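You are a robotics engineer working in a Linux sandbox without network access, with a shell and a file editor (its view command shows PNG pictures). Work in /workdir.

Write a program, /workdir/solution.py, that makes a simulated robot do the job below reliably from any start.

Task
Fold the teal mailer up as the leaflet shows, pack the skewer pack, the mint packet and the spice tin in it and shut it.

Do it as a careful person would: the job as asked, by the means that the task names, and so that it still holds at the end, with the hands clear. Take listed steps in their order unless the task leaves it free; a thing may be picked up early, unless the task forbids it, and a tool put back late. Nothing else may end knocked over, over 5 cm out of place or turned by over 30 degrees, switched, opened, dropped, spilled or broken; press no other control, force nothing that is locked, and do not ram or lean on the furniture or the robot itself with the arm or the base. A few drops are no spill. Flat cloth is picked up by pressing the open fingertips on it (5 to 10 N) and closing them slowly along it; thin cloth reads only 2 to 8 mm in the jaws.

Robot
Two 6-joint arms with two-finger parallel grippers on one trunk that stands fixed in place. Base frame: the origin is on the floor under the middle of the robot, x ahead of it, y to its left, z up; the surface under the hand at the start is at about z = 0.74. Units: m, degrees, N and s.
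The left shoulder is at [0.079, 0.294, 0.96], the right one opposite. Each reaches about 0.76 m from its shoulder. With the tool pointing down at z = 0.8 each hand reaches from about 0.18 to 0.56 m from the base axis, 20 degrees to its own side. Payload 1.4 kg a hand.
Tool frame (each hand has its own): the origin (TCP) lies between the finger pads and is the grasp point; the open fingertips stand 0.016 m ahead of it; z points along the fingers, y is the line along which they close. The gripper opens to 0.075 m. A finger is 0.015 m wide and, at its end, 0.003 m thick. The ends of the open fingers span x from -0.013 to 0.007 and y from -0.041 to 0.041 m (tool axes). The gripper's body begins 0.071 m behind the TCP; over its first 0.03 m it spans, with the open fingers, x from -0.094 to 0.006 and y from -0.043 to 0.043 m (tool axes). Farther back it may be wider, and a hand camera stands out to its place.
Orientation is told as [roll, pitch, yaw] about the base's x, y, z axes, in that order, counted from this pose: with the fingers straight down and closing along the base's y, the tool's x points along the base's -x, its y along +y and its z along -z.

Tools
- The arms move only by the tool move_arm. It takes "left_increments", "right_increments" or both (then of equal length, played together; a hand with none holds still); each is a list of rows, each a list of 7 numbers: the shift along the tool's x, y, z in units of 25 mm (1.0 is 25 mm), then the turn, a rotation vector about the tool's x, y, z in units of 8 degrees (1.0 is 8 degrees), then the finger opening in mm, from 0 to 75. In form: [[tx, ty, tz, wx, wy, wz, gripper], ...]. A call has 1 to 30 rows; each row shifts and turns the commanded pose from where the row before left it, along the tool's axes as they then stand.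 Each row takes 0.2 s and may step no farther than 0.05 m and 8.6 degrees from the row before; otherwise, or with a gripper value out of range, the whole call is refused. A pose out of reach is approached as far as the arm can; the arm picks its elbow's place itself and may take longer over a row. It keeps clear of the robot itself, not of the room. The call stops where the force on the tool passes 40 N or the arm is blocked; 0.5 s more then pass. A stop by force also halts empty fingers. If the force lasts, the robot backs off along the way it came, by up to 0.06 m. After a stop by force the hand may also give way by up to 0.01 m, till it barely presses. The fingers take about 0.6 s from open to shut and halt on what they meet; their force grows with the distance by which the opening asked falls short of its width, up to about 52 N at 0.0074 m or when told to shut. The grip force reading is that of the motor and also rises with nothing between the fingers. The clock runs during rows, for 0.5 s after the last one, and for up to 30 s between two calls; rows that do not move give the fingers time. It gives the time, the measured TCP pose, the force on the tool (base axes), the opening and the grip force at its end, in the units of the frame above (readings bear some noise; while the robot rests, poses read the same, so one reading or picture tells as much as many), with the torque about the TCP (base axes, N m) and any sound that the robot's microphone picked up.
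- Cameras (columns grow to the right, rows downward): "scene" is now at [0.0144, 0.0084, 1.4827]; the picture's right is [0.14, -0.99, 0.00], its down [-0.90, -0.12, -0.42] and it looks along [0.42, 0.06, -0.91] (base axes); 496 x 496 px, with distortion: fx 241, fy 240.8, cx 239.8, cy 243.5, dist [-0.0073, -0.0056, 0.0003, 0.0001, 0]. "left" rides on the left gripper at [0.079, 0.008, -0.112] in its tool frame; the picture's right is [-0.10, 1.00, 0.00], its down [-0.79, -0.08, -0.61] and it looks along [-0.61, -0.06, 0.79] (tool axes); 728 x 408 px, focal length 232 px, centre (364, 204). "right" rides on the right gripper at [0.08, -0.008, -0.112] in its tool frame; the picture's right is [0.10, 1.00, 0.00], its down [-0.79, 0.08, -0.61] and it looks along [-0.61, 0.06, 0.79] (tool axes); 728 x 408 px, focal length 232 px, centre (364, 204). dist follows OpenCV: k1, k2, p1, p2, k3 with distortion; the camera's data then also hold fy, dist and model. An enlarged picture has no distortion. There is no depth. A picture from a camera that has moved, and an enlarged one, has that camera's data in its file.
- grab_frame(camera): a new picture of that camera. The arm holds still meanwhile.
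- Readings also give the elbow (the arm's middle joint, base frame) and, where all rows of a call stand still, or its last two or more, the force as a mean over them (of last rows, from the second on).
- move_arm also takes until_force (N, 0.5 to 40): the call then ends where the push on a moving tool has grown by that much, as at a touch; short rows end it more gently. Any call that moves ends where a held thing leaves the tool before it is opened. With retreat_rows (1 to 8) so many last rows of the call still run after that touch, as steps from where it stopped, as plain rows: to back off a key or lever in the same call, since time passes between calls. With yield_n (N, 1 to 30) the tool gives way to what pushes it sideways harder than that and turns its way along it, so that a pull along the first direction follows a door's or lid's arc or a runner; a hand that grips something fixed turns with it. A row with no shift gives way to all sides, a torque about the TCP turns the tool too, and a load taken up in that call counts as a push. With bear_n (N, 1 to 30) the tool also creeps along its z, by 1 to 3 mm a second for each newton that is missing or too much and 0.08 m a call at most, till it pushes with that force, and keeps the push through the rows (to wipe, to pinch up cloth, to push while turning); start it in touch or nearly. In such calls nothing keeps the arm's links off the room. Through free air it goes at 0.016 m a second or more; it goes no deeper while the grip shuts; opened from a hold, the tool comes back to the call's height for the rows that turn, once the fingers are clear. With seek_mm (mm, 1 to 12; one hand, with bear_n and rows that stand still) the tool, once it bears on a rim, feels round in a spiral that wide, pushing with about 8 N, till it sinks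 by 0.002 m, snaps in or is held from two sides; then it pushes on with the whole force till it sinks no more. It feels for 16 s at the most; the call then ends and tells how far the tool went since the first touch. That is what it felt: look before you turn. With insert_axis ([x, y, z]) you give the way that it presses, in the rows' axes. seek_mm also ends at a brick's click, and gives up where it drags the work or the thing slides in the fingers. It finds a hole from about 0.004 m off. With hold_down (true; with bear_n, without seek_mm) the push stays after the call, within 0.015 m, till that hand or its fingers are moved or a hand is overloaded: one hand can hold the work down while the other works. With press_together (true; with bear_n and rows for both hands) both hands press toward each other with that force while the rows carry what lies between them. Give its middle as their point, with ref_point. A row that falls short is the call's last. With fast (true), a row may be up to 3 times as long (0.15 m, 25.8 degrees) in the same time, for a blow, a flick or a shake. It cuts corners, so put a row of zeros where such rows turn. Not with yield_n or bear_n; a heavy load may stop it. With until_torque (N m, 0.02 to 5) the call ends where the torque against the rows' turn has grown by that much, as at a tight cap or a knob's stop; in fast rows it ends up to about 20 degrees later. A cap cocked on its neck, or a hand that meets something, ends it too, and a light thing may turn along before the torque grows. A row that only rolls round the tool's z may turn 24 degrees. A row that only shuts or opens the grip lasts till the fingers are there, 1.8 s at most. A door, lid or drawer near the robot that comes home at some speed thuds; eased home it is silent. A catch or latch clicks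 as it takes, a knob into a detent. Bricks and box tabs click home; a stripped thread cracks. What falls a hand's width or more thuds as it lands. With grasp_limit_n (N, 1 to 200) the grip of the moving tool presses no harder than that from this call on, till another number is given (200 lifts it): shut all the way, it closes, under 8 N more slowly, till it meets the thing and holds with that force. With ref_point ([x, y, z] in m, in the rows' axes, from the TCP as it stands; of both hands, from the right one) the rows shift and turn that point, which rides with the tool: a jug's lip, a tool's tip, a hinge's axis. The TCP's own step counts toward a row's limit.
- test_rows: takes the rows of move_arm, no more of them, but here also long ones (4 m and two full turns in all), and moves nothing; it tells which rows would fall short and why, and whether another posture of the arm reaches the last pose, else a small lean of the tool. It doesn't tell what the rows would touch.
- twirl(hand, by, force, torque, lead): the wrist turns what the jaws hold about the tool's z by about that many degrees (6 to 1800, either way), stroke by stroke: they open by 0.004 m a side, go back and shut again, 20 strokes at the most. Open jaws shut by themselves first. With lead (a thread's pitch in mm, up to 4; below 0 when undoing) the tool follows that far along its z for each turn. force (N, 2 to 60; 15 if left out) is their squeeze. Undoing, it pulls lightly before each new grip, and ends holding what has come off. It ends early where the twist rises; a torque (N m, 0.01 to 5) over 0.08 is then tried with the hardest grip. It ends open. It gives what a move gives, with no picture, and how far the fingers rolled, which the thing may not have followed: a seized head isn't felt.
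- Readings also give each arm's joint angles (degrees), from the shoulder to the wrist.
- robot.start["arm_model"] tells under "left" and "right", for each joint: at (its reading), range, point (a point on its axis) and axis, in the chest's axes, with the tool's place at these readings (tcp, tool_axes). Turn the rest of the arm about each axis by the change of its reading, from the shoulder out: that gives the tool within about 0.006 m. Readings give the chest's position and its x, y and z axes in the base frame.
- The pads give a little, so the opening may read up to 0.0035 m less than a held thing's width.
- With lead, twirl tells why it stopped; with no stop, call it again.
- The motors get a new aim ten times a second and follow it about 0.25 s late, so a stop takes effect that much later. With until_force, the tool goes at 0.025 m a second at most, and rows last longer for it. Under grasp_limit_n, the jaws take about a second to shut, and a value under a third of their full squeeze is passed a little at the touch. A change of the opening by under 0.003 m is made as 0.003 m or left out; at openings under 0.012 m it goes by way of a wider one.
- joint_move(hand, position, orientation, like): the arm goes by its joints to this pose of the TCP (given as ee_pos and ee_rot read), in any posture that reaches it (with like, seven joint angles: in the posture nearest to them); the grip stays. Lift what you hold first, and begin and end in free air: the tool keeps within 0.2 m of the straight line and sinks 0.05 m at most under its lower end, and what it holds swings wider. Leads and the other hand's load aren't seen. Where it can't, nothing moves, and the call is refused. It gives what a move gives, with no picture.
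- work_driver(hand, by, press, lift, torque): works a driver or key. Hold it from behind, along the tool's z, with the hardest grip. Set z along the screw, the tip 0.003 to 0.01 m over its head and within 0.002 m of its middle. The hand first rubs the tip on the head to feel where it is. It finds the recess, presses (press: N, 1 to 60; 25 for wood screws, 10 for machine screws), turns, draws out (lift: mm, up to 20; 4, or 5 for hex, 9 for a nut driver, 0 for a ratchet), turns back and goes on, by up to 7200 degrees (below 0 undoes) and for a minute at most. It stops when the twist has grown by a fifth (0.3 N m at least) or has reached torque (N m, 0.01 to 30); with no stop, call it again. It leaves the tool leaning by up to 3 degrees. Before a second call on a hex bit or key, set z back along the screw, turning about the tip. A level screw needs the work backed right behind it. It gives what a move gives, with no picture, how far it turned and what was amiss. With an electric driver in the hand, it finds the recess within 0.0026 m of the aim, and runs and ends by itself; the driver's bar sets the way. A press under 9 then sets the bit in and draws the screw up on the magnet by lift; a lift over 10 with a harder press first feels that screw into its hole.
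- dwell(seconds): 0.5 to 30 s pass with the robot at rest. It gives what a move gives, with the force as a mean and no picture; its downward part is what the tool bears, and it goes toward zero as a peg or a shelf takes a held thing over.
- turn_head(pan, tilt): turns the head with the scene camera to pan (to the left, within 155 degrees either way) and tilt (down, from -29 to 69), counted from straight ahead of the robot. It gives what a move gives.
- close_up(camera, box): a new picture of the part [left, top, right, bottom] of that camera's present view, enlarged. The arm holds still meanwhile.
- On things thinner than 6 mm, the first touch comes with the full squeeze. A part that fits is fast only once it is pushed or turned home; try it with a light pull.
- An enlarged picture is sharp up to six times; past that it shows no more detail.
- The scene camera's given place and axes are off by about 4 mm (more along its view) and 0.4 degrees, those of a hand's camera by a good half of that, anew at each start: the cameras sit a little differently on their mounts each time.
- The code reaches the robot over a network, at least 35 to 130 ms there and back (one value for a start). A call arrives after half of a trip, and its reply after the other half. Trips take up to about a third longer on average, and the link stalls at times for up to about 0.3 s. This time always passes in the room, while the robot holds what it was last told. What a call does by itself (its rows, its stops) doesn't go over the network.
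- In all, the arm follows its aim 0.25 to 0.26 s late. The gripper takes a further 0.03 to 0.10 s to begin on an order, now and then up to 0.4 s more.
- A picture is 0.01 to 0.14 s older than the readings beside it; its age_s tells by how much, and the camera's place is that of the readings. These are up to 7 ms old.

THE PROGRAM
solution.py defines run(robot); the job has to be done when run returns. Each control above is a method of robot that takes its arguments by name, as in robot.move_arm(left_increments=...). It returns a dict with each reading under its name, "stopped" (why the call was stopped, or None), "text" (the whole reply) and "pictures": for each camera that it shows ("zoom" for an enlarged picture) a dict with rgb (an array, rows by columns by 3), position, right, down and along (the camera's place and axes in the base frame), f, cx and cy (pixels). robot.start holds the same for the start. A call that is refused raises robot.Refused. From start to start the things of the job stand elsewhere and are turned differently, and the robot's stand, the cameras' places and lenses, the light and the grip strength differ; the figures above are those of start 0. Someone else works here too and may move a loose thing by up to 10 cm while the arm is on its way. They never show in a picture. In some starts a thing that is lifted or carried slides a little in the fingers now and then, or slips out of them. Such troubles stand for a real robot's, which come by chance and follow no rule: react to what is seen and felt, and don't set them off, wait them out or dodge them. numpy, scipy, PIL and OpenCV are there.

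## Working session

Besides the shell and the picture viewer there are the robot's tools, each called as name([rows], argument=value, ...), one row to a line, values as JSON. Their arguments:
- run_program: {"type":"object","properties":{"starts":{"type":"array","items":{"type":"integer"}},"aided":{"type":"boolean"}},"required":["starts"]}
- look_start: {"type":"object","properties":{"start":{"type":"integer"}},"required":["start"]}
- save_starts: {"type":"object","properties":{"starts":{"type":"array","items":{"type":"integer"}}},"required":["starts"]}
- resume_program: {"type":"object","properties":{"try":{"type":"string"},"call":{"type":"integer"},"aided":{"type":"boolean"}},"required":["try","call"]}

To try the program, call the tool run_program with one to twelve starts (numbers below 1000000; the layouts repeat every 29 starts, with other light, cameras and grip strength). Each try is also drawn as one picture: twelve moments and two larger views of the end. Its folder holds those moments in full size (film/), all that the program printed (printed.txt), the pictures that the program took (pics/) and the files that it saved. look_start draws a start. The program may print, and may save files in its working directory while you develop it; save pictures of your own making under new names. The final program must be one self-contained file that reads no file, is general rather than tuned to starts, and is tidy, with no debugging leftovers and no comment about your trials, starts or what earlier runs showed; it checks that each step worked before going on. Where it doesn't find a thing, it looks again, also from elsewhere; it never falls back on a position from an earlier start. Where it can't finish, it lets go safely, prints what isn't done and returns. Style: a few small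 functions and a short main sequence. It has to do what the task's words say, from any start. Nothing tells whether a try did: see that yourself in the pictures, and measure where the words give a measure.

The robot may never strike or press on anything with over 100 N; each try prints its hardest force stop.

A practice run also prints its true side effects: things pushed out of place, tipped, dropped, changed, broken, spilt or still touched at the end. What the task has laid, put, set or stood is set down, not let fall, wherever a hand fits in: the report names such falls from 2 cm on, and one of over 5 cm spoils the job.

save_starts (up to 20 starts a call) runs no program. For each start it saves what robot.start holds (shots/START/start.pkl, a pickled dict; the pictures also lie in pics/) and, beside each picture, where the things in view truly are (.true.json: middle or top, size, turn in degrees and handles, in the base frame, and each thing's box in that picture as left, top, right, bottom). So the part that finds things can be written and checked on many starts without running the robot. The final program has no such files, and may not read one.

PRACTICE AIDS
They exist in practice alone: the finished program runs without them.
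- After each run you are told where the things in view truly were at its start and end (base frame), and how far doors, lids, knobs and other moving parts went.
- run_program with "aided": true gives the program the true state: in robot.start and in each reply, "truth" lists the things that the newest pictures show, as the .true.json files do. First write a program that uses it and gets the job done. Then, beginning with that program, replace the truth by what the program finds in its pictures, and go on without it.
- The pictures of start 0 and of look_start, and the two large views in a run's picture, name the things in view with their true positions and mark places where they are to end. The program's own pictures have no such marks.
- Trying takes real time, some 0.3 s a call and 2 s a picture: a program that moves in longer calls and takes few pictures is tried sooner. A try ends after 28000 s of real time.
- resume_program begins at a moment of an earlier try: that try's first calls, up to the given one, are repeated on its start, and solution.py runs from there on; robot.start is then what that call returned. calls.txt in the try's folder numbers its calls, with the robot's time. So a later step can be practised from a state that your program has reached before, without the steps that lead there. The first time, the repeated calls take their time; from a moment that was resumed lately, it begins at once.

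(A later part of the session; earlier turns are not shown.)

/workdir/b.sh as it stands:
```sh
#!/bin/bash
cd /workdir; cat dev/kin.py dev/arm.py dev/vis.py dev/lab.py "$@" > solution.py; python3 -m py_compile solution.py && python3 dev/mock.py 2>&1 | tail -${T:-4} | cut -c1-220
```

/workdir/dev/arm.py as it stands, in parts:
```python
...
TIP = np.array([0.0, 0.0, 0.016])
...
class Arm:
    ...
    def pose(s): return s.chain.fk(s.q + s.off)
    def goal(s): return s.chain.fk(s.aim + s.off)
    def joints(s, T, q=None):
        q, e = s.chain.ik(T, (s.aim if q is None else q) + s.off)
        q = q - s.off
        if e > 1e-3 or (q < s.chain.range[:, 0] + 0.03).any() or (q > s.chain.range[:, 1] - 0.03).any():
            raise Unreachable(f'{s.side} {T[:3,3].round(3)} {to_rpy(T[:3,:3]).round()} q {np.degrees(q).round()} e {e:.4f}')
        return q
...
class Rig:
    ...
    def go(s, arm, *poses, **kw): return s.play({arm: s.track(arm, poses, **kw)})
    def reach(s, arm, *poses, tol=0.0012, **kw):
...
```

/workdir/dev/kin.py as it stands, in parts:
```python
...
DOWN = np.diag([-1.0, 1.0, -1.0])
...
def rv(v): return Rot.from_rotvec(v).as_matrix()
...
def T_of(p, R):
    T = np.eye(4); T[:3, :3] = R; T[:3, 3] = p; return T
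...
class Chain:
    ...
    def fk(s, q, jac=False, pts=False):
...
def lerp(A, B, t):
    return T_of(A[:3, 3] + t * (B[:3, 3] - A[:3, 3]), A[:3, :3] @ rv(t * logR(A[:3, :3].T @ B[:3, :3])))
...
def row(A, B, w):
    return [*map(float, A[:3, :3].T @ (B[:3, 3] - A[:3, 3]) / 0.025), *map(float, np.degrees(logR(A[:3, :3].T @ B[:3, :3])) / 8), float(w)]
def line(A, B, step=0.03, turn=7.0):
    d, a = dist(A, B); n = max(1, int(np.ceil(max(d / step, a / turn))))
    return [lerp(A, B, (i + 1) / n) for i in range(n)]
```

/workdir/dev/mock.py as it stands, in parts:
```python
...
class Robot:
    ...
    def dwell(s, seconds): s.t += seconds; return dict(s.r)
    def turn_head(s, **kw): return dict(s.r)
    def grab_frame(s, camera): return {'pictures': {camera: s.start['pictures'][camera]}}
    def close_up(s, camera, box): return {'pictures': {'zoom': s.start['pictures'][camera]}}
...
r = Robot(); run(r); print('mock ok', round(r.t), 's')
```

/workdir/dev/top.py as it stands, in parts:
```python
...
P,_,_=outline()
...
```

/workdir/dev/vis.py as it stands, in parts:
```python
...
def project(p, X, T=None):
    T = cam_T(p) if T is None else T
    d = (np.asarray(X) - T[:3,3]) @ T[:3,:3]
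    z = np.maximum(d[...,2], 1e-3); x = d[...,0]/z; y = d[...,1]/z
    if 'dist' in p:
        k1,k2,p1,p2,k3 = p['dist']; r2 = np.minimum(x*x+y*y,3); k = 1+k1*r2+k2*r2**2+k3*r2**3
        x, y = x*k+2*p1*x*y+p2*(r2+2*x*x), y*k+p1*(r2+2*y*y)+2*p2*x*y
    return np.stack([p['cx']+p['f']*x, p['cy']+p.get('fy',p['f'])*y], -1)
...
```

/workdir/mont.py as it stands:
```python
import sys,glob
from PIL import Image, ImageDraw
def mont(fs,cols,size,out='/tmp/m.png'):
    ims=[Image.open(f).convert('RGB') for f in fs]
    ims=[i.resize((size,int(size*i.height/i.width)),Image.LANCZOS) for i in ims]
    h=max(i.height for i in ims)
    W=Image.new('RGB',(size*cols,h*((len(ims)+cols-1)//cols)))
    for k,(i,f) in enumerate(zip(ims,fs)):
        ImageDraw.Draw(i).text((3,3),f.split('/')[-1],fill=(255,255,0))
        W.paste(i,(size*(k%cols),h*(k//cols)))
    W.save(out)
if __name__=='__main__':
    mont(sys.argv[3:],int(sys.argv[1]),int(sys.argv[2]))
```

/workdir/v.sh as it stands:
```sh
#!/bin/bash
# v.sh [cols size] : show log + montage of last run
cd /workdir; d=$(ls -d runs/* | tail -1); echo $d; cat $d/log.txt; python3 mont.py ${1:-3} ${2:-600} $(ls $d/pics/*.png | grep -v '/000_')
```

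View /tmp/m.png

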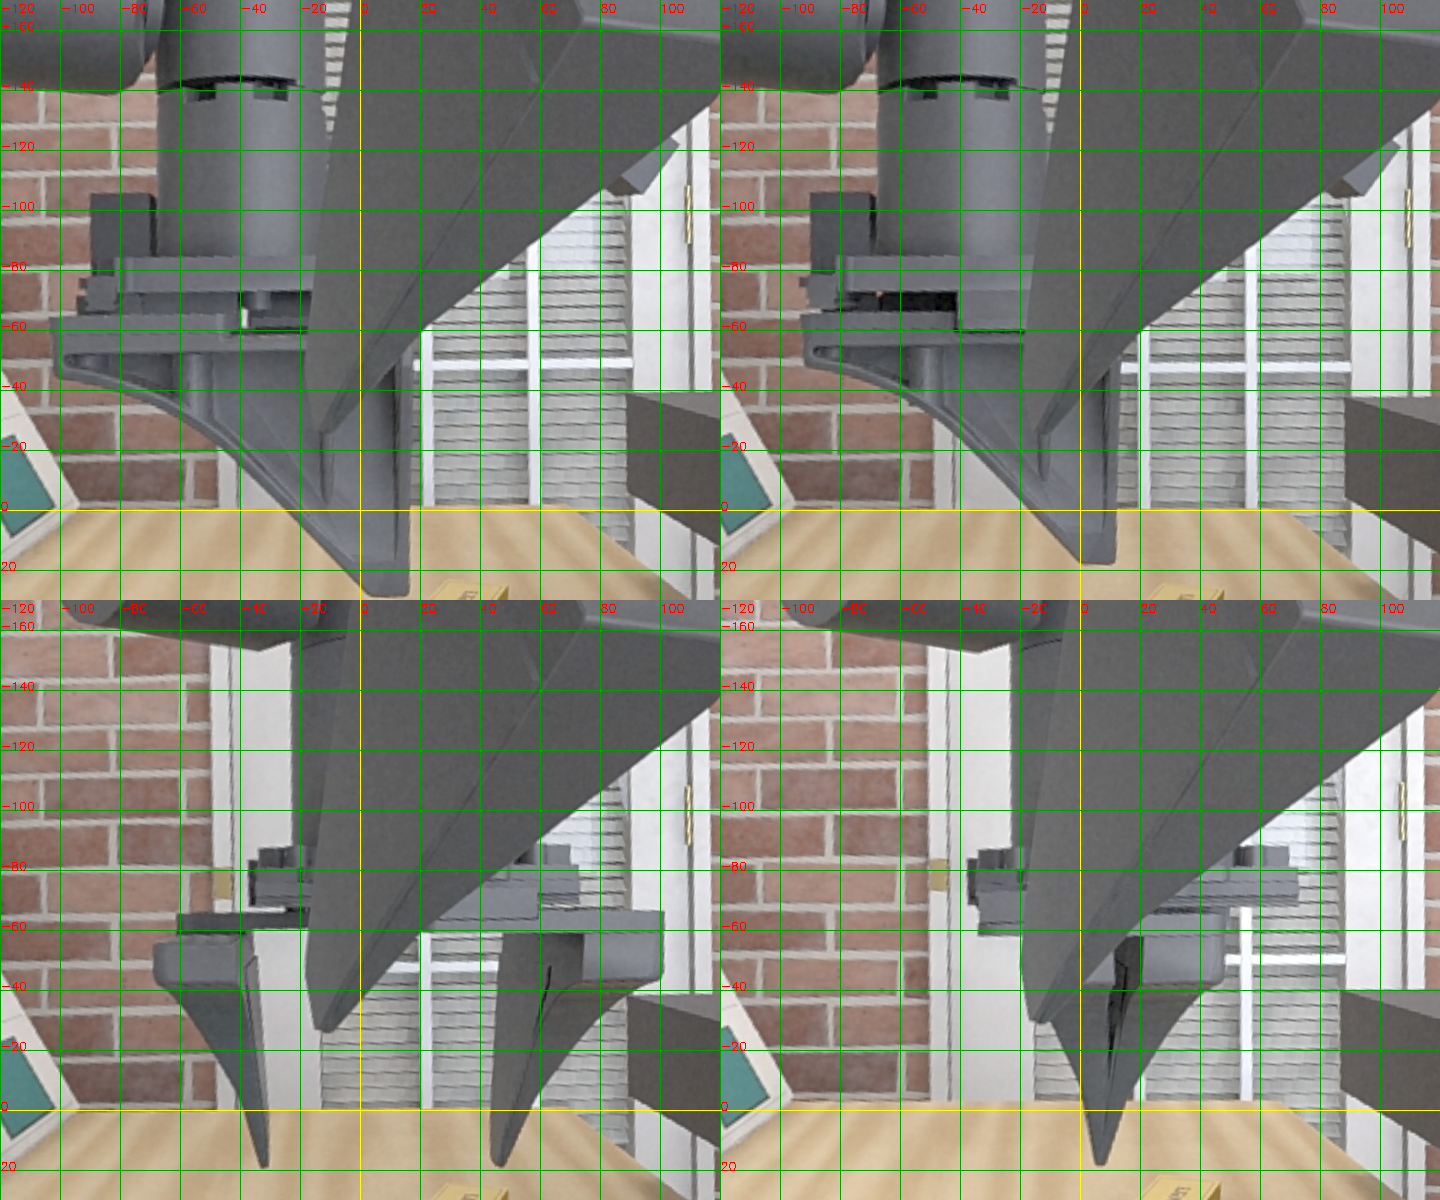

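```bash
cd /workdir
cat > dev/box.py <<'E'
def mirrored(half): return half + [(u, -v) for u, v in half[::-1]]
# name: parent, hinge point, direction from the hinge to the free end, outline (mm, flat blank)
PANELS = {
    'base': (None, None, None, mirrored([(-61.5, 103), (61.5, 103)])),
    'front': ('base', (-61.5, 0), (-1, 0), mirrored([(-120.5, 0.1), (-123.7, 7.8), (-131.5, 11), (-131.5, 100), (-61.5, 100)])),
    'back': ('base', (61.5, 0), (1, 0), mirrored([(61.5, 100), (131.5, 100)])),
    'lid': ('back', (131.5, 0), (1, 0), mirrored([(131.5, 91.5), (252, 91.5)])),
    'tuck': ('lid', (252, 0), (1, 0), mirrored([(252, 87.5), (300, 87.5), (310, 83), (316, 76), (318, 67)]))}
for _s in (1, -1):
    for _name, _parent, _v, _shape in (
            ('front ear', 'front', 100, [(-64, 100), (-129.5, 100), (-128, 132), (-113, 157), (-64, 157)]),
            ('back ear', 'back', 100, [(64, 100), (129.5, 100), (128, 132), (113, 157), (64, 157)]),
            ('wing', 'lid', 91.5, [(135, 91.5), (138, 103), (142, 112), (149, 122), (160, 135), (175, 146.5), (187, 153.5), (224, 153.5), (247, 91.5)]),
            ('outer', 'base', 103, [(-63, 103), (-63, 174), (63, 174), (63, 103)]),
            ('top', ('outer', _s), 174, [(-59, 174), (-59, 181), (59, 181), (59, 174)]),
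            ('inner', ('top', _s), 181, [(-58.5, 181), (-56, 249), (56, 249), (58.5, 181)])):
        PANELS[_name, _s] = (_parent, (0, _s * _v), (0, _s), [(u, _s * v) for u, v in _shape])
class Mailer:
    def __init__(s, place):
        s.place = place; s.angle = {n: 0.0 for n in PANELS}
    def frame(s, name, bent={}):
        parent, hinge, out, _ = PANELS[name]
        if parent is None: return s.place
        R = rv(np.radians(bent.get(name, s.angle[name])) * np.array([out[1], -out[0], 0])); h = np.array([*hinge, 1.5]) / 1000
        return s.frame(parent, bent) @ T_of(h - R @ h, R)
    def point(s, p, name='base', bent={}):
        F = s.frame(name, bent); return F[:3, :3] @ np.array(p) / 1000 + F[:3, 3]
    def way(s, d, name='base', bent={}): return s.frame(name, bent)[:3, :3] @ np.array(d, float)
    def local(s, X): return (np.asarray(X) - s.place[:3, 3]) @ s.place[:3, :3] * 1000
    def tool(s, p, z, x, tip=TIP, name='base', bent={}): return tool(s.point(p, name, bent), s.way(z, name, bent), s.way(x, name, bent), tip)
E
cat > dev/lab.py <<'E'
np.set_printoptions(precision=1, suppress=True, linewidth=200)
OFF0 = {'left': [0.82, -3.55, 5.26, -5.98, 0.34, -0.52], 'right': [0.6, -1.65, 2.81, -2.22, 1.68, 2.3]}
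NAMES = {'front wall': 'front', 'back wall': 'back', 'lid': 'lid', 'tuck flap': 'tuck'}
for _w, _s in (('left', 1), ('right', -1)):
    for _a, _b in (('front ear',) * 2, ('back ear',) * 2, ('outer wall', 'outer'), ('wall top', 'top'), ('inner wall', 'inner'), ('lid wing', 'wing')): NAMES[f'{_w} {_a}'] = (_b, _s)
def short(n): return n if isinstance(n, str) else 'rl'[n[1] > 0] + ''.join(w[0] for w in n[0].split()).upper()
def truth(r): return {t['name'].replace('teal mailer ', ''): t for t in r.get('truth', [])}
def true_box(g, box=None):
    T = truth(g.last); box = box or Mailer(np.eye(4))
    if 'teal mailer' in T:
        t = T['teal mailer']; box.place = T_of([*t['centre'][:2], 0.74], rv([0, 0, np.radians(t['yaw'] + 90)]))
    for k, n in NAMES.items():
        if k in T: box.angle[n] = T[k]['now']
    return box
def say(g, tag, arm=None, box=None, tip=TIP):
    T = truth(g.last); m = T.get('teal mailer', {})
    s = ' '.join(f"{short(n)}={T[k]['now']:.0f}" for k, n in NAMES.items() if k in T and abs(T[k]['now']) > 0.6)
    x = ''
    if arm is not None:
        at = lambda P: box.local(P[:3, 3] + P[:3, :3] @ tip)
        x = f"tip {at(arm.pose())} err {at(arm.pose()) - at(arm.goal())} F {arm.force} w {arm.opening*1000:.1f}"
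    snd = [(k, v) for k, v in g.last.items() if 'sound' in k or 'heard' in k]
    log(f"[{g.last.get('time_s'):.0f}] {tag}: {m.get('centre')} {m.get('yaw')} t{m.get('tilt')} {s} | {x} {snd or ''}")
def zoom(g, X=(0.44, 0.01, 0.78), half=75):
    u, v = project(g.robot.start['pictures']['scene'] if 'scene' in g.robot.start.get('pictures', {}) else SCENE0, X)
    return g.robot.close_up(camera='scene', box=[int(u-half), int(v-half), int(u+half), int(v+half)])
SCENE0 = dict(position=[0.0144, 0.0084, 1.4827], right=[0.14, -0.99, 0.0], down=[-0.9, -0.12, -0.42], along=[0.42, 0.06, -0.91], f=241, cx=240, cy=243)
def log(*a):
    with open('log.txt', 'a') as f: print(*a, file=f)
def lab(robot):
    g = Rig(robot)
    for a in g.arms: a.off = np.radians(OFF0[a.side])
    return g, g.left, g.right, true_box(g)
E
sed -i 's#dev/vis.py dev/lab.py#dev/vis.py dev/box.py dev/lab.py#' b.sh
cat > dev/e8.py <<'E'
def hold(g, arm, box, u, v, z, x, force=6):
    g.go(arm, box.tool((u, v, 60), z, x), width=0)
    g.reach(arm, box.tool((u, v, 8), z, x), step=0.015)
    g.go(arm, box.tool((u, v, 1), z, x), step=0.004)
    g.go(arm, arm.goal(), push=[0, 0, -force]); say(g, 'hold', arm, box)
def run(robot):
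    g, L, R, box = lab(robot)
    def Z(tilt): t = np.radians(tilt); return [np.sin(t), 0, -np.cos(t)]
    X = [0, -1, 0]; W = 40; V = 25
    lo = np.array([0, W / 2000, 0.016]); lo[1] *= -np.sign(box.tool((0, 0, 0), Z(15), X)[0, 1])
    g.go(R, box.tool((-140, -40, 120), Z(15), X, lo), width=W)
    hold(g, L, box, 30, V, [0.3, -0.4, -0.87], [0, 1, 0]); true_box(g, box)
    at = lambda s, h, t=15: box.tool((-131.5 + s, V, h), Z(t), X, lo)
    g.go(R, at(-6, 40))
    g.reach(R, at(-6, 7)); say(g, 'above', R, box, lo)
    for h in (4, 2, 0, -2, -4):
        g.go(R, at(-6, h), step=0.004); say(g, f'down {h}', R, box, lo)
    robot.close_up(camera='right', box=[270, 130, 450, 230])
    for s in (0, 6, 12):
        g.go(R, at(s, -2), step=0.004); say(g, f'in {s}', R, box, lo)
    robot.close_up(camera='right', box=[270, 130, 450, 230])
    for h in (-1, 0, 1, 2, 4):
        g.go(R, at(12, h), step=0.004); say(g, f'rise {h}', R, box, lo)
    def arc(a, r, tilt, tip=lo, v=V): t = np.radians(a); return box.tool((-61.5 - r*np.cos(t), v, r*np.sin(t)), Z(tilt), X, tip)
    for a in (15, 30, 45, 60, 70):
        g.go(R, arc(a, 58, 15 + a*0.3), step=0.006); say(g, f'up {a}', R, box, lo)
    robot.close_up(camera='right', box=[200, 60, 520, 380])
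    g.go(R, arc(60, 95, 35), step=0.015); say(g, 'away', R, box, lo)
    g.go(R, arc(45, 105, 25, TIP, -50), arc(15, 85, 25, TIP, -50), width=0)
    for top in (70, 90, 105, 120, 135):
        g.go(R, *[arc(a, 50, 35, TIP, -50) for a in range(30, top + 1, 5)], step=0.012); say(g, f'fold {top}', R, box)
        if top in (120,): zoom(g)
        g.go(R, *[arc(a, 50, 35, TIP, -50) for a in range(top, 29, -15)], step=0.02); say(g, f'released', R, box)
    zoom(g)
E
./b.sh dev/e8.py
```

```text
mock ok 62 s
```

run_program(starts=[0], aided=true)

```text
start 0: the program ran to its end; ended at 56 s after 42 calls; force stops 0; side effects: none; picture: runs/015_start0/film.png
truly, at the start (base frame, m): teal mailer middle [0.424, 0.016, 0.741], turned -90.0 degrees; skewer pack middle [0.3, -0.295, 0.748], turned -112.0 degrees; teal mailer inside top [0.428, 0.016, 0.743], turned -90.0 degrees; mint packet middle [0.284, 0.262, 0.748], turned -157.0 degrees; spice tin middle [0.228, 0.411, 0.748], turned -64.0 degrees; teal mailer left front ear middle [0.329, 0.144, 0.741], turned to -0.0 degrees (shut 90.0, open 0.0); teal mailer front wall middle [0.327, 0.017, 0.741], turned to 0.0 degrees (shut 90.0, open 0.0); teal mailer right front ear middle [0.327, -0.111, 0.741], turned to -0.0 degrees (shut 90.0, open 0.0); teal mailer left wall top middle [0.425, 0.194, 0.741], turned to 0.0 degrees (shut 90.0, open 0.0); teal mailer left inner wall middle [0.425, 0.232, 0.741], turned to 0.0 degrees (shut 90.0, open 0.0); teal mailer left outer wall middle [0.425, 0.155, 0.741], turned to 0.0 degrees (shut 90.0, open 0.0); teal mailer right outer wall middle [0.423, -0.123, 0.741], turned to 0.0 degrees (shut 90.0, open 0.0); teal mailer right wall top middle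 [0.423, -0.162, 0.741], turned to 0.0 degrees (shut 90.0, open 0.0); teal mailer left back ear middle [0.52, 0.143, 0.741], turned to 0.0 degrees (shut 90.0, open 0.0); teal mailer right inner wall middle [0.422, -0.2, 0.741], turned to 0.0 degrees (shut 90.0, open 0.0); teal mailer right back ear middle [0.519, -0.112, 0.741], turned to 0.0 degrees (shut 90.0, open 0.0)
truly, at the end (base frame, m): teal mailer middle [0.424, 0.016, 0.741], turned -90.0 degrees; skewer pack middle [0.3, -0.295, 0.748], turned -112.0 degrees; teal mailer inside top [0.428, 0.016, 0.743], turned -90.0 degrees; mint packet middle [0.284, 0.262, 0.748], turned -157.0 degrees; spice tin middle [0.228, 0.411, 0.748], turned -64.0 degrees; teal mailer front wall middle [0.327, 0.017, 0.741], turned to 0.0 degrees (shut 90.0, open 0.0); teal mailer right outer wall middle [0.423, -0.123, 0.741], turned to 0.0 degrees (shut 90.0, open 0.0); teal mailer right front ear middle [0.327, -0.111, 0.741], turned to -0.0 degrees (shut 90.0, open 0.0); teal mailer left outer wall middle [0.425, 0.155, 0.741], turned to 0.0 degrees (shut 90.0, open 0.0); teal mailer left front ear middle [0.329, 0.144, 0.741], turned to -0.0 degrees (shut 90.0, open 0.0); teal mailer back wall middle [0.521, 0.015, 0.741], turned to -0.0 degrees (shut 90.0, open 0.0); teal mailer left wall top middle [0.425, 0.194, 0.741], turned to 0.0 degrees (shut 90.0, open 0.0); teal mailer right wall top middle [0.423, -0.162, 0.741], turned to 0.0 degrees (shut 90.0, open 0.0); teal mailer left back ear middle [0.52, 0.143, 0.741], turned to 0.0 degrees (shut 90.0, open 0.0); teal mailer right back ear middle [0.519, -0.112, 0.741], turned to 0.0 degrees (shut 90.0, open 0.0); teal mailer left inner wall middle [0.425, 0.232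, 0.741], turned to 0.0 degrees (shut 90.0, open 0.0)
truly, parts that move: teal mailer left front ear turns from 90 (shut) to 0 (open) degrees: -0 at the start, -0 to -0 on the way, -0 at the end; teal mailer front wall turns from 90 (shut) to 0 (open) degrees: 0 at the start, 0 to 0 on the way, 0 at the end; teal mailer right front ear turns from 90 (shut) to 0 (open) degrees: -0 at the start, -0 to -0 on the way, -0 at the end; teal mailer left wall top turns from 90 (shut) to 0 (open) degrees: 0 at the start, 0 to 0 on the way, 0 at the end; teal mailer left inner wall turns from 90 (shut) to 0 (open) degrees: 0 at the start, 0 to 0 on the way, 0 at the end; teal mailer left outer wall turns from 90 (shut) to 0 (open) degrees: 0 at the start, 0 to 0 on the way, 0 at the end; teal mailer right outer wall turns from 90 (shut) to 0 (open) degrees: 0 at the start, 0 to 0 on the way, 0 at the end; teal mailer right wall top turns from 90 (shut) to 0 (open) degrees: 0 at the start, 0 to 0 on the way, 0 at the end
```

```bash
cd /workdir; ./v.sh 3 400
```

```text
runs/015_start0
STOP  ['row 11 (row 11: the arm would meet the other arm; short by 0.007 m and 3.0 degrees)']
STOP  ['row 1 (row 1: the arm would meet the other arm; short by 0.024 m and 6.0 degrees)']
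STOP  ['row 1 (row 1: the arm would meet the other arm; short by 0.014 m and 3.0 degrees)']
STOP  ['row 1 (row 1: the arm would meet the other arm; short by 0.024 m and 4.0 degrees)']
[9] hold: [0.424, 0.016, 0.741] -90.0 t0  | tip [ -7.3  81.6 105.9] err [0. 0. 0.] F [2.6 0.5 4.1] w 0.0 
STOP  ['row 1 (row 1: the arm would meet the other arm; short by 0.03 m and 2.0 degrees)']
STOP  ['row 1 (row 1: the arm would meet the other arm; short by 0.028 m and 2.0 degrees)']
[11] above: [0.424, 0.016, 0.741] -90.0 t0  | tip [-140.6  -41.7  118. ] err [0. 0. 0.] F [ 3.4  3.4 -1.1] w 40.0 
STOP  ['row 1 (row 1: the arm would meet the other arm; short by 0.011 m and 1.0 degrees)']
[11] down 4: [0.424, 0.016, 0.741] -90.0 t0  | tip [-140.6  -41.7  118. ] err [0. 0. 0.] F [ 3.8  3.4 -1.4] w 40.0 
STOP  ['row 1 (row 1: the arm would meet the other arm; short by 0.011 m and 1.0 degrees)']
[12] down 2: [0.424, 0.016, 0.741] -90.0 t0  | tip [-140.6  -41.7  118. ] err [0. 0. 0.] F [ 2.4  3.4 -1. ] w 40.0 
STOP  ['row 1 (row 1: the arm would meet the other arm; short by 0.011 m and 1.0 degrees)']
[13] down 0: [0.424, 0.016, 0.741] -90.0 t0  | tip [-140.6  -41.7  118. ] err [0. 0. 0.] F [ 2.8  2.5 -0.9] w 40.0 
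STOP  ['row 1 (row 1: the arm would meet the other arm; short by 0.009 m and 1.0 degrees)']
[14] down -2: [0.424, 0.016, 0.741] -90.0 t0  | tip [-140.6  -41.7  118. ] err [0. 0. 0.] F [ 2.7  3.6 -0.5] w 40.0 
STOP  ['row 1 (row 1: the arm would meet the other arm; short by 0.011 m and 1.0 degrees)']
[15] down -4: [0.424, 0.016, 0.741] -90.0 t0  | tip [-140.9  -42.2  117.6] err [0. 0. 0.] F [ 2.9  2.7 -0.4] w 40.0 
STOP  ['row 1 (row 1: the arm would meet the other arm; short by 0.011 m and 1.0 degrees)']
[16] in 0: [0.424, 0.016, 0.741] -90.0 t0  | tip [-140.9  -42.2  117.6] err [0. 0. 0.] F [2.9 4.1 0. ] w 40.0 
STOP  ['row 1 (row 1: the arm would meet the other arm; short by 0.011 m and 1.0 degrees)']
[16] in 6: [0.424, 0.016, 0.741] -90.0 t0  | tip [-140.9  -42.2  117.6] err [0. 0. 0.] F [ 3.1  2.9 -0.1] w 40.0 
STOP  ['row 1 (row 1: the arm would meet the other arm; short by 0.012 m and 1.0 degrees)']
[17] in 12: [0.424, 0.016, 0.741] -90.0 t0  | tip [-140.9  -42.2  117.6] err [0. 0. 0.] F [ 2.5  2.8 -0.2] w 40.0 
STOP  ['row 1 (row 1: the arm would meet the other arm; short by 0.012 m and 1.0 degrees)']
[18] rise -1: [0.424, 0.016, 0.741] -90.0 t0  | tip [-140.9  -42.2  117.6] err [0. 0. 0.] F [ 2.8  3.9 -1.1] w 40.0 
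STOP  ['row 1 (row 1: the arm would meet the other arm; short by 0.012 m and 1.0 degrees)']
[19] rise 0: [0.424, 0.016, 0.741] -90.0 t0  | tip [-141.4  -41.9  117.6] err [0. 0. 0.] F [ 3.1  2.6 -0.4] w 40.0 
STOP  ['row 1 (row 1: the arm would meet the other arm; short by 0.012 m and 1.0 degrees)']
[20] rise 1: [0.424, 0.016, 0.741] -90.0 t0  | tip [-141.4  -41.9  117.6] err [0. 0. 0.] F [ 1.9  3.3 -0.6] w 40.0 
STOP  ['row 1 (row 1: the arm would meet the other arm; short by 0.012 m and 1.0 degrees)']
[21] rise 2: [0.424, 0.016, 0.741] -90.0 t0  | tip [-141.4  -41.9  117.6] err [0. 0. 0.] F [ 1.9  2.6 -0.6] w 40.0 
STOP  ['row 1 (row 1: the arm would meet the other arm; short by 0.012 m and 1.0 degrees)']
[21] rise 4: [0.424, 0.016, 0.741] -90.0 t0  | tip [-141.4  -41.9  117.6] err [0. 0. 0.] F [ 2.7  4.2 -1.6] w 40.0 
STOP  ['row 1 (row 1: the arm would meet the other arm; short by 0.014 m and 2.0 degrees)']
[22] up 15: [0.424, 0.016, 0.741] -90.0 t0  | tip [-141.4  -41.9  117.6] err [0. 0. 0.] F [ 2.3  3.4 -0.1] w 40.0 
STOP  ['row 1 (row 1: the arm would meet the other arm; short by 0.015 m and 2.0 degrees)']
[23] up 30: [0.424, 0.016, 0.741] -90.0 t0  | tip [-141.4  -41.9  117.6] err [0. 0. 0.] F [ 1.6  3.2 -0.3] w 40.0 
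STOP  ['row 1 (row 1: the arm would meet the other arm; short by 0.014 m and 2.0 degrees)']
[24] up 45: [0.424, 0.016, 0.741] -90.0 t0  | tip [-141.7  -42.4  117.2] err [0. 0. 0.] F [2.5 4.1 0. ] w 40.0 
STOP  ['row 1 (row 1: the arm would meet the other arm; short by 0.013 m and 2.0 degrees)']
[25] up 60: [0.424, 0.016, 0.741] -90.0 t0  | tip [-141.7  -42.4  117.2] err [0. 0. 0.] F [ 2.   2.1 -2.2] w 40.0 
STOP  ['row 1 (row 1: the arm would meet the other arm; short by 0.013 m and 2.0 degrees)']
[26] up 70: [0.424, 0.016, 0.741] -90.0 t0  | tip [-141.7  -42.4  117.2] err [0. 0. 0.] F [ 1.2  3.1 -0.2] w 40.0 
[27] away: [0.424, 0.016, 0.741] -90.0 t0  | tip [-107.3   31.8   89.4] err [1.7 6.8 7.1] F [-3.9 -9.   1.1] w 40.0 
[32] fold 70: [0.424, 0.016, 0.741] -90.0 t0  | tip [-71.9 -42.   52.1] err [6.7 8.  5.1] F [-0.3  0.1 -5.8] w 0.0 
[34] released: [0.424, 0.016, 0.741] -90.0 t0  | tip [-92.6 -40.7  39.7] err [7.2 9.3 7.6] F [1.3 0.  3.6] w 0.0 
[37] fold 90: [0.424, 0.016, 0.741] -90.0 t0  | tip [-54.  -42.6  58.2] err [7.5 7.4 8.2] F [-5.  -6.   1.2] w 0.0 
[38] released: [0.424, 0.016, 0.741] -90.0 t0  | tip [-97.4 -42.8  31. ] err [7.4 7.2 6. ] F [0.6 0.8 3.1] w 0.0 
[42] fold 105: [0.424, 0.016, 0.741] -90.0 t0  | tip [-39.5 -39.5  59.4] err [ 9.1 10.5 11.1] F [-6.1 -6.7  2.5] w 0.0 
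[44] released: [0.424, 0.016, 0.741] -90.0 t0  | tip [-97.8 -42.5  30.7] err [7.  7.5 5.7] F [ 0.8 -0.4  2.7] w 0.0 
[48] fold 120: [0.424, 0.016, 0.741] -90.0 t0  | tip [-29.4 -40.3  54.2] err [ 7.1  9.7 10.9] F [-4.9 -6.   2. ] w 0.0 
[51] released: [0.424, 0.016, 0.741] -90.0 t0  | tip [-98.4 -42.3  31.1] err [6.4 7.7 6.1] F [0.9 0.5 2.5] w 0.0 
STOP  ['row 20 (row 20: the arm would meet the other arm; short by 0.005 m and 0.0 degrees)']
[55] fold 135: [0.424, 0.016, 0.741] -90.0 t0  | tip [-29.4 -41.   54.4] err [0. 0. 0.] F [-5.2 -5.3  2.9] w 0.0 
STOP  ['row 1 (row 1: the arm would meet the other arm; short by 0.015 m and 2.0 degrees)']
[56] released: [0.424, 0.016, 0.741] -90.0 t0  | tip [-28.8 -40.2  54.9] err [0. 0. 0.] F [-5.7 -5.   2. ] w 0.0 
```

View /tmp/m.png

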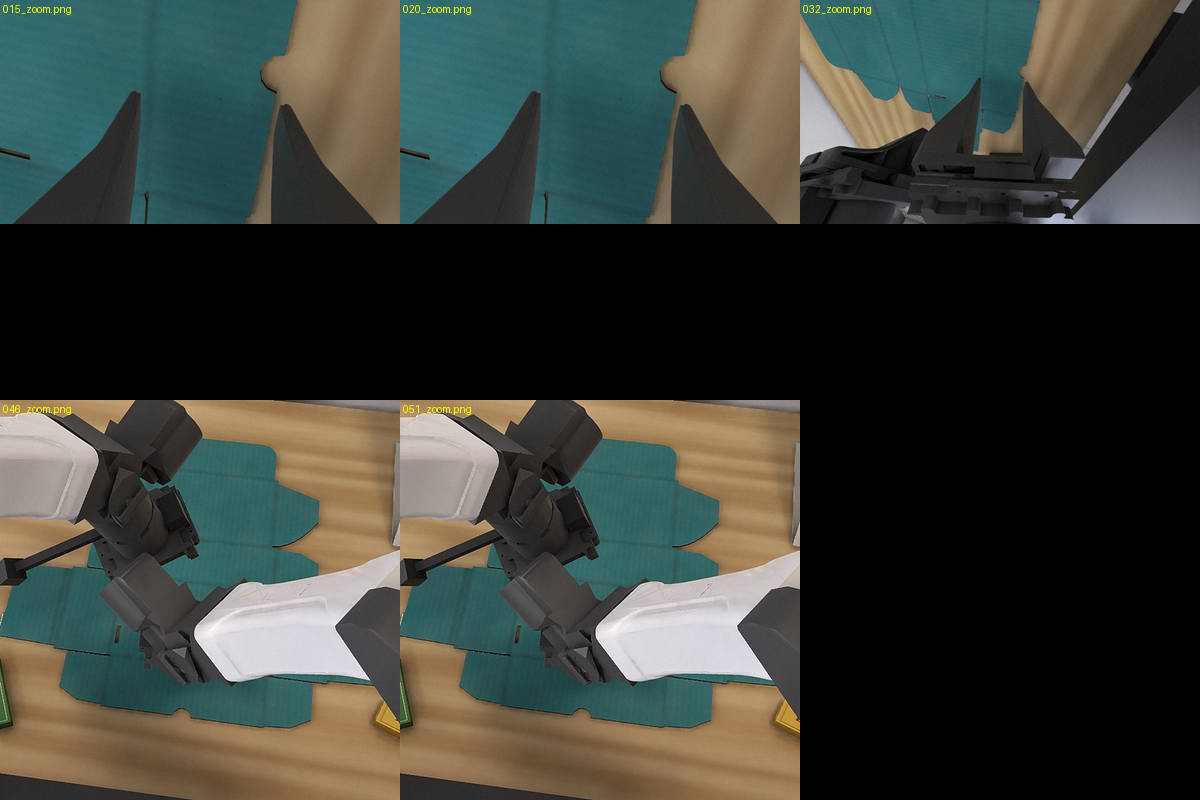

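```bash
cd /workdir; cat dev/e6.py; python3 -c "
import sys; sys.path.insert(0,'dev')
from kin import *
np.set_printoptions(precision=3,suppress=True)
s=pickle.load(open('shots/0/start.pkl','rb')); c=Chain(s,'left')
print(np.degrees(c.range).round())
for q in ([0,0,0,0,0,0],[0,90,90,0,0,0]):
  T,P=c.fk(np.radians(q),pts=True); _,J=c.fk(np.radians(q),True)
  print(T); print(np.c_[P,J[3:].T])
print((P-T[:3,3])@T[:3,:3])
l=pickle.load(open('runs/012_start0/log.pkl','rb')); print(type(l), l[0] if isinstance(l,list) else list(l.items())[0])
" | cut -c1-600
```

```text
def run(robot):
    g, L, R = lab(robot); D = []; rng = np.random.default_rng(0)
    g.go(L, T_of([0.3, 0.35, 0.95], DOWN))
    for p, z in (([0.26, -0.17], [0, 0, -1]), ([0.47, -0.32], [0.4, 0.3, -0.85]), ([0.40, -0.35], [0, 0.6, -0.75])):
        T = lambda h: tool([*p, 0.74 + h], z, [-1, -0.3, 0])
        g.go(R, T(0.05), width=0); g.reach(R, T(0.006)); g.go(R, T(-0.002), step=0.004)
        for F in ([0,0,-5],[0,0,-12],[7,0,-12],[-7,0,-12],[0,7,-12],[0,-7,-12],[0,0,-18],[0,0,-3]):
            g.go(R, R.goal(), R.goal(), push=F); g.take(robot.move_arm(right_increments=[[0]*7]*3)); say(g, str(F), R)
            D.append((R.q.copy(), R.sent.copy(), g.last))
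        g.go(R, T(0.06))
    pickle.dump((robot.start, D), open('log.pkl', 'wb'))
    g.go(R, T_of([0.35, -0.1, 0.85], DOWN))
    for z in (0.75, 0.8, 0.88):
      for y in (0, -0.15):
        for tilt in (0, 30, 55):
            for X in ([0, -1, 0], [-1, 0, 0]):
                t = np.radians(tilt); A = tool([0.42, y, z], [np.sin(t), 0, -np.cos(t)], X); B = A.copy(); B[0, 3] -= 0.3
                r = robot.test_rows(right_increments=[row(R.cmd, A, 0)] + [row(lerp(A, B, i/29), lerp(A, B, (i+1)/29), 0) for i in range(29)])
                log(z, y, tilt, X, r['text'][:150].replace('\n', ' '))
[[-148.  173.]
 [ -88.  118.]
 [   2.  175.]
 [ -88.   88.]
 [   2.  178.]
 [-118.  118.]]
[[ 1.    -0.     0.     0.064]
 [ 0.    -0.    -1.     0.134]
 [ 0.     1.    -0.     1.543]
 [ 0.     0.     0.     1.   ]]
[[ 0.06   0.3    0.919  0.     0.    -1.   ]
 [ 0.08   0.3    0.96  -0.     1.     0.   ]
 [ 0.08   0.3    1.224 -0.     1.    -0.   ]
 [ 0.02   0.3    1.469 -0.     1.    -0.   ]
 [-0.019  0.3    1.543 -1.    -0.    -0.   ]
 [ 0.02   0.265  1.543 -0.     1.     0.   ]]
[[-1.     0.    -0.     0.36 ]
 [ 0.    -0.    -1.     0.134]
 [-0.    -1.     0.     0.641]
 [ 0.     0.     0.     1.   ]]
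[[ 0.06   0.3    0.919  0.     0.    -1.   ]
 [ 0.08   0.3    0.96  -0.     1.     0.   ]
 [ 0.344  0.3    0.96  -0.     1.     0.   ]
 [ 0.404  0.3    0.715 -0.     1.    -0.   ]
 [ 0.444  0.3    0.641  1.    -0.     0.   ]
 [ 0.404  0.265  0.641  0.     1.    -0.   ]]
[[ 0.3   -0.278 -0.166]
 [ 0.28  -0.319 -0.166]
 [ 0.016 -0.319 -0.166]
 [-0.044 -0.074 -0.166]
 [-0.084 -0.    -0.166]
 [-0.044 -0.    -0.131]]Traceback (most recent call last):
  File "<string>", line 11, in <module>
    l=pickle.load(open('runs/012_start0/log.pkl','rb')); print(type(l), l[0] if isinstance(l,list) else list(l.items())[0])
                                                                                                             ^^^^^^^
AttributeError: 'tuple' object has no attribute 'items'
```

```bash
cd /workdir; tail -5 runs/012_start0/log.txt; cat > dev/e9.py <<'E'
def run(robot):
    g, L, R, box = lab(robot); rng = np.random.default_rng(1); D = []
    g.go(R, T_of([0.30, -0.3, 0.92], DOWN)); g.go(L, T_of([0.30, 0.3, 0.92], DOWN))
    def pick(arm):
        while 1:
            z = [rng.uniform(-0.1, 0.9), -arm.sign * rng.uniform(-0.2, 1.2), -1]; a = rng.uniform(0, 2 * np.pi)
            p = np.array([rng.uniform(0.32, 0.55), 0, rng.uniform(0.76, 0.86)])
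            Ts = [tool(p + [0, arm.sign * y, 0], z, [np.cos(a), np.sin(a), 0]) for y in (0.2, 0.05, -0.04)]
            try:
                q = arm.aim
                for T in line(arm.goal(), Ts[0], 0.05, 15) + Ts: q = arm.joints(T, q)
                return Ts
            except Unreachable: pass
    while len(D) < 200:
        A, B = pick(L), pick(R); w = rng.choice([0, 40])
        Ls = [L.cmd] + [lerp(A[0], A[2], i / 29) for i in range(30)]; Rs = [R.cmd] + [lerp(B[0], B[2], i / 29) for i in range(30)]
        r = robot.test_rows(left_increments=[row(a, b, w) for a, b in zip(Ls, Ls[1:])], right_increments=[row(a, b, w) for a, b in zip(Rs, Rs[1:])])
        D.append((Ls, Rs, w, r))
        if len(D) < 4: log(r)
    pickle.dump(D, open('log.pkl', 'wb'))
E
cat >> dev/mock.py <<'E'
E
sed -i 's/    def turn_head/    def test_rows(s, **kw): return {}\n    def turn_head/' dev/mock.py; time ./b.sh dev/e9.py
```

```text
0.88 -0.15 0 [-1, 0, 0] every row is in reach
0.88 -0.15 30 [0, -1, 0] right hand would fall short: row 27, 28, 29, 30 (row 27: the arm would meet the robot's body; short by 0.012 m and 0.0 degrees; no clear posture reach
0.88 -0.15 30 [-1, 0, 0] every row is in reach
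0.88 -0.15 55 [0, -1, 0] right hand would fall short: row 22, 23, 24, 25, 26, 27, 28, 29, 30 (row 22: the arm would meet the robot's body; short by 0.008 m and 0.0 degrees; no
0.88 -0.15 55 [-1, 0, 0] right hand would fall short: row 29, 30 (row 29: joint 6 at its end (1 is at the shoulder); short by 0.008 m and 0.0 degrees; no clear posture reaches
mock ok 4 s
real	0m7.020s
user	0m7.120s
sys	0m0.071s
```

run_program(starts=[0], aided=true)

```text
start 0: the program ran to its end; ended at 27 s after 202 calls; force stops 0; side effects: none; picture: runs/016_start0/film.png
truly, at the start (base frame, m): teal mailer middle [0.424, 0.016, 0.741], turned -90.0 degrees; skewer pack middle [0.3, -0.295, 0.748], turned -112.0 degrees; teal mailer inside top [0.428, 0.016, 0.743], turned -90.0 degrees; mint packet middle [0.284, 0.262, 0.748], turned -157.0 degrees; spice tin middle [0.228, 0.411, 0.748], turned -64.0 degrees; teal mailer left front ear middle [0.329, 0.144, 0.741], turned to -0.0 degrees (shut 90.0, open 0.0); teal mailer front wall middle [0.327, 0.017, 0.741], turned to 0.0 degrees (shut 90.0, open 0.0); teal mailer right front ear middle [0.327, -0.111, 0.741], turned to -0.0 degrees (shut 90.0, open 0.0); teal mailer left wall top middle [0.425, 0.194, 0.741], turned to 0.0 degrees (shut 90.0, open 0.0); teal mailer left inner wall middle [0.425, 0.232, 0.741], turned to 0.0 degrees (shut 90.0, open 0.0); teal mailer left outer wall middle [0.425, 0.155, 0.741], turned to 0.0 degrees (shut 90.0, open 0.0); teal mailer right outer wall middle [0.423, -0.123, 0.741], turned to 0.0 degrees (shut 90.0, open 0.0); teal mailer right wall top middle [0.423, -0.162, 0.741], turned to 0.0 degrees (shut 90.0, open 0.0); teal mailer left back ear middle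 [0.52, 0.143, 0.741], turned to 0.0 degrees (shut 90.0, open 0.0); teal mailer right inner wall middle [0.422, -0.2, 0.741], turned to 0.0 degrees (shut 90.0, open 0.0); teal mailer right back ear middle [0.519, -0.112, 0.741], turned to 0.0 degrees (shut 90.0, open 0.0)
truly, at the end (base frame, m): teal mailer middle [0.424, 0.016, 0.741], turned -90.0 degrees; skewer pack middle [0.3, -0.295, 0.748], turned -112.0 degrees; teal mailer inside top [0.428, 0.016, 0.743], turned -90.0 degrees; mint packet middle [0.284, 0.262, 0.748], turned -157.0 degrees; spice tin middle [0.228, 0.411, 0.748], turned -64.0 degrees; teal mailer left inner wall middle [0.425, 0.232, 0.741], turned to 0.0 degrees (shut 90.0, open 0.0); teal mailer right inner wall middle [0.422, -0.2, 0.741], turned to 0.0 degrees (shut 90.0, open 0.0); teal mailer left front ear middle [0.329, 0.144, 0.741], turned to -0.0 degrees (shut 90.0, open 0.0); teal mailer left wall top middle [0.425, 0.194, 0.741], turned to 0.0 degrees (shut 90.0, open 0.0); teal mailer right wall top middle [0.423, -0.162, 0.741], turned to 0.0 degrees (shut 90.0, open 0.0); teal mailer right front ear middle [0.327, -0.111, 0.741], turned to -0.0 degrees (shut 90.0, open 0.0); teal mailer left outer wall middle [0.425, 0.155, 0.741], turned to 0.0 degrees (shut 90.0, open 0.0); teal mailer right outer wall middle [0.423, -0.123, 0.741], turned to 0.0 degrees (shut 90.0, open 0.0); teal mailer left back ear middle [0.52, 0.143, 0.741], turned to 0.0 degrees (shut 90.0, open 0.0); teal mailer right back ear middle [0.519, -0.112, 0.741], turned to 0.0 degrees (shut 90.0, open 0.0); teal mailer front wall middle [0.327, 0.017, 0.741], turned to 0.0 degrees (shut 90.0, open 0.0)
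truly, parts that move: teal mailer left front ear turns from 90 (shut) to 0 (open) degrees: -0 at the start, -0 to -0 on the way, -0 at the end; teal mailer front wall turns from 90 (shut) to 0 (open) degrees: 0 at the start, 0 to 0 on the way, 0 at the end; teal mailer right front ear turns from 90 (shut) to 0 (open) degrees: -0 at the start, -0 to -0 on the way, -0 at the end; teal mailer left wall top turns from 90 (shut) to 0 (open) degrees: 0 at the start, 0 to 0 on the way, 0 at the end; teal mailer left inner wall turns from 90 (shut) to 0 (open) degrees: 0 at the start, 0 to 0 on the way, 0 at the end; teal mailer left outer wall turns from 90 (shut) to 0 (open) degrees: 0 at the start, 0 to 0 on the way, 0 at the end; teal mailer right outer wall turns from 90 (shut) to 0 (open) degrees: 0 at the start, 0 to 0 on the way, 0 at the end; teal mailer right wall top turns from 90 (shut) to 0 (open) degrees: 0 at the start, 0 to 0 on the way, 0 at the end
```

```bash
cd /workdir; d=$(ls -d runs/* | tail -1); echo $d; cut -c1-900 $d/log.txt
```

```text
runs/016_start0
{'stopped': None, 'text': 'every row is in reach', 'every row is in reach': '', 'truth': [{'name': 'teal mailer', 'centre': [0.424, 0.016, 0.741], 'size': [0.206, 0.123, 0.003], 'yaw': -90.0, 'tilt': 0, 'foot_top_z': [0.74, 0.743]}, {'name': 'skewer pack', 'centre': [0.3, -0.295, 0.748], 'size': [0.158, 0.036, 0.016], 'yaw': -112.0, 'tilt': 0, 'foot_top_z': [0.74, 0.756]}, {'name': 'teal mailer inside', 'top': [0.428, 0.016, 0.743], 'size': [0.162, 0.096], 'yaw': -90.0}, {'name': 'mint packet', 'centre': [0.284, 0.262, 0.748], 'size': [0.095, 0.052, 0.016], 'yaw': -157.0, 'tilt': 0, 'foot_top_z': [0.74, 0.756]}, {'name': 'spice tin', 'centre': [0.228, 0.411, 0.748], 'size': [0.085, 0.055, 0.017], 'yaw':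 -64.0, 'tilt': 0, 'foot_top_z': [0.74, 0.757]}, {'name': 'teal mailer left inner wall', 'centre': [0.425, 0.232, 0.741], 'handles': [[0.425, 0.259, 0.741]], 'moves': 'turns', 'axis': [1.0
{'stopped': None, 'text': 'every row is in reach', 'every row is in reach': '', 'truth': [{'name': 'teal mailer', 'centre': [0.424, 0.016, 0.741], 'size': [0.206, 0.123, 0.003], 'yaw': -90.0, 'tilt': 0, 'foot_top_z': [0.74, 0.743]}, {'name': 'skewer pack', 'centre': [0.3, -0.295, 0.748], 'size': [0.158, 0.036, 0.016], 'yaw': -112.0, 'tilt': 0, 'foot_top_z': [0.74, 0.756]}, {'name': 'teal mailer inside', 'top': [0.428, 0.016, 0.743], 'size': [0.162, 0.096], 'yaw': -90.0}, {'name': 'mint packet', 'centre': [0.284, 0.262, 0.748], 'size': [0.095, 0.052, 0.016], 'yaw': -157.0, 'tilt': 0, 'foot_top_z': [0.74, 0.756]}, {'name': 'spice tin', 'centre': [0.228, 0.411, 0.748], 'size': [0.085, 0.055, 0.017], 'yaw': -64.0, 'tilt': 0, 'foot_top_z': [0.74, 0.757]}, {'name': 'teal mailer left inner wall', 'centre': [0.425, 0.232, 0.741], 'handles': [[0.425, 0.259, 0.741]], 'moves': 'turns', 'axis': [1.0
{'stopped': None, 'text': 'every row is in reach', 'every row is in reach': '', 'truth': [{'name': 'teal mailer', 'centre': [0.424, 0.016, 0.741], 'size': [0.206, 0.123, 0.003], 'yaw': -90.0, 'tilt': 0, 'foot_top_z': [0.74, 0.743]}, {'name': 'skewer pack', 'centre': [0.3, -0.295, 0.748], 'size': [0.158, 0.036, 0.016], 'yaw': -112.0, 'tilt': 0, 'foot_top_z': [0.74, 0.756]}, {'name': 'teal mailer inside', 'top': [0.428, 0.016, 0.743], 'size': [0.162, 0.096], 'yaw': -90.0}, {'name': 'mint packet', 'centre': [0.284, 0.262, 0.748], 'size': [0.095, 0.052, 0.016], 'yaw': -157.0, 'tilt': 0, 'foot_top_z': [0.74, 0.756]}, {'name': 'spice tin', 'centre': [0.228, 0.411, 0.748], 'size': [0.085, 0.055, 0.017], 'yaw':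 -64.0, 'tilt': 0, 'foot_top_z': [0.74, 0.757]}, {'name': 'teal mailer left inner wall', 'centre': [0.425, 0.232, 0.741], 'handles': [[0.425, 0.259, 0.741]], 'moves': 'turns', 'axis': [1.0
```

```bash
cd /workdir; python3 -c "
import pickle,collections,re
D=pickle.load(open('runs/016_start0/log.pkl','rb'))
print(collections.Counter(re.sub(r'[\d., ]+',' ',d[3]['text'])[:120] for d in D))
print([d[3]['text'][:400] for d in D if 'short' in d[3]['text']][:3])
"
```

```text
Counter({'every row is in reach': 138, 'left hand would fall short: row (row : the arm would meet the other arm; short by m and degrees; another posture of the ': 61, 'right hand would fall short: row (row : the arm would meet the other arm; short by m and degrees; another posture of the': 1})
['left hand would fall short: row 29 (row 29: the arm would meet the other arm; short by 0.004 m and 0.0 degrees; another posture of the arm reaches the last pose)', 'left hand would fall short: row 27, 28, 29 (row 27: the arm would meet the other arm; short by 0.008 m and 0.0 degrees; another posture of the arm reaches the last pose)\nright hand would fall short: row 28, 29 (row 28: the arm would meet the other arm; short by 0.007 m and 0.0 degrees; another posture of the arm reaches the last pose)', 'left hand would fall short: row 22, 23, 24 (row 22: the arm would meet the other arm; short by 0.006 m and 0.0 degrees; another posture of the arm reaches the last pose)\nright hand would fall short: row 23, 24 (row 23: the arm would meet the other arm; short by 0.008 m and 0.0 degrees; another posture of the arm reaches the last pose)']
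```

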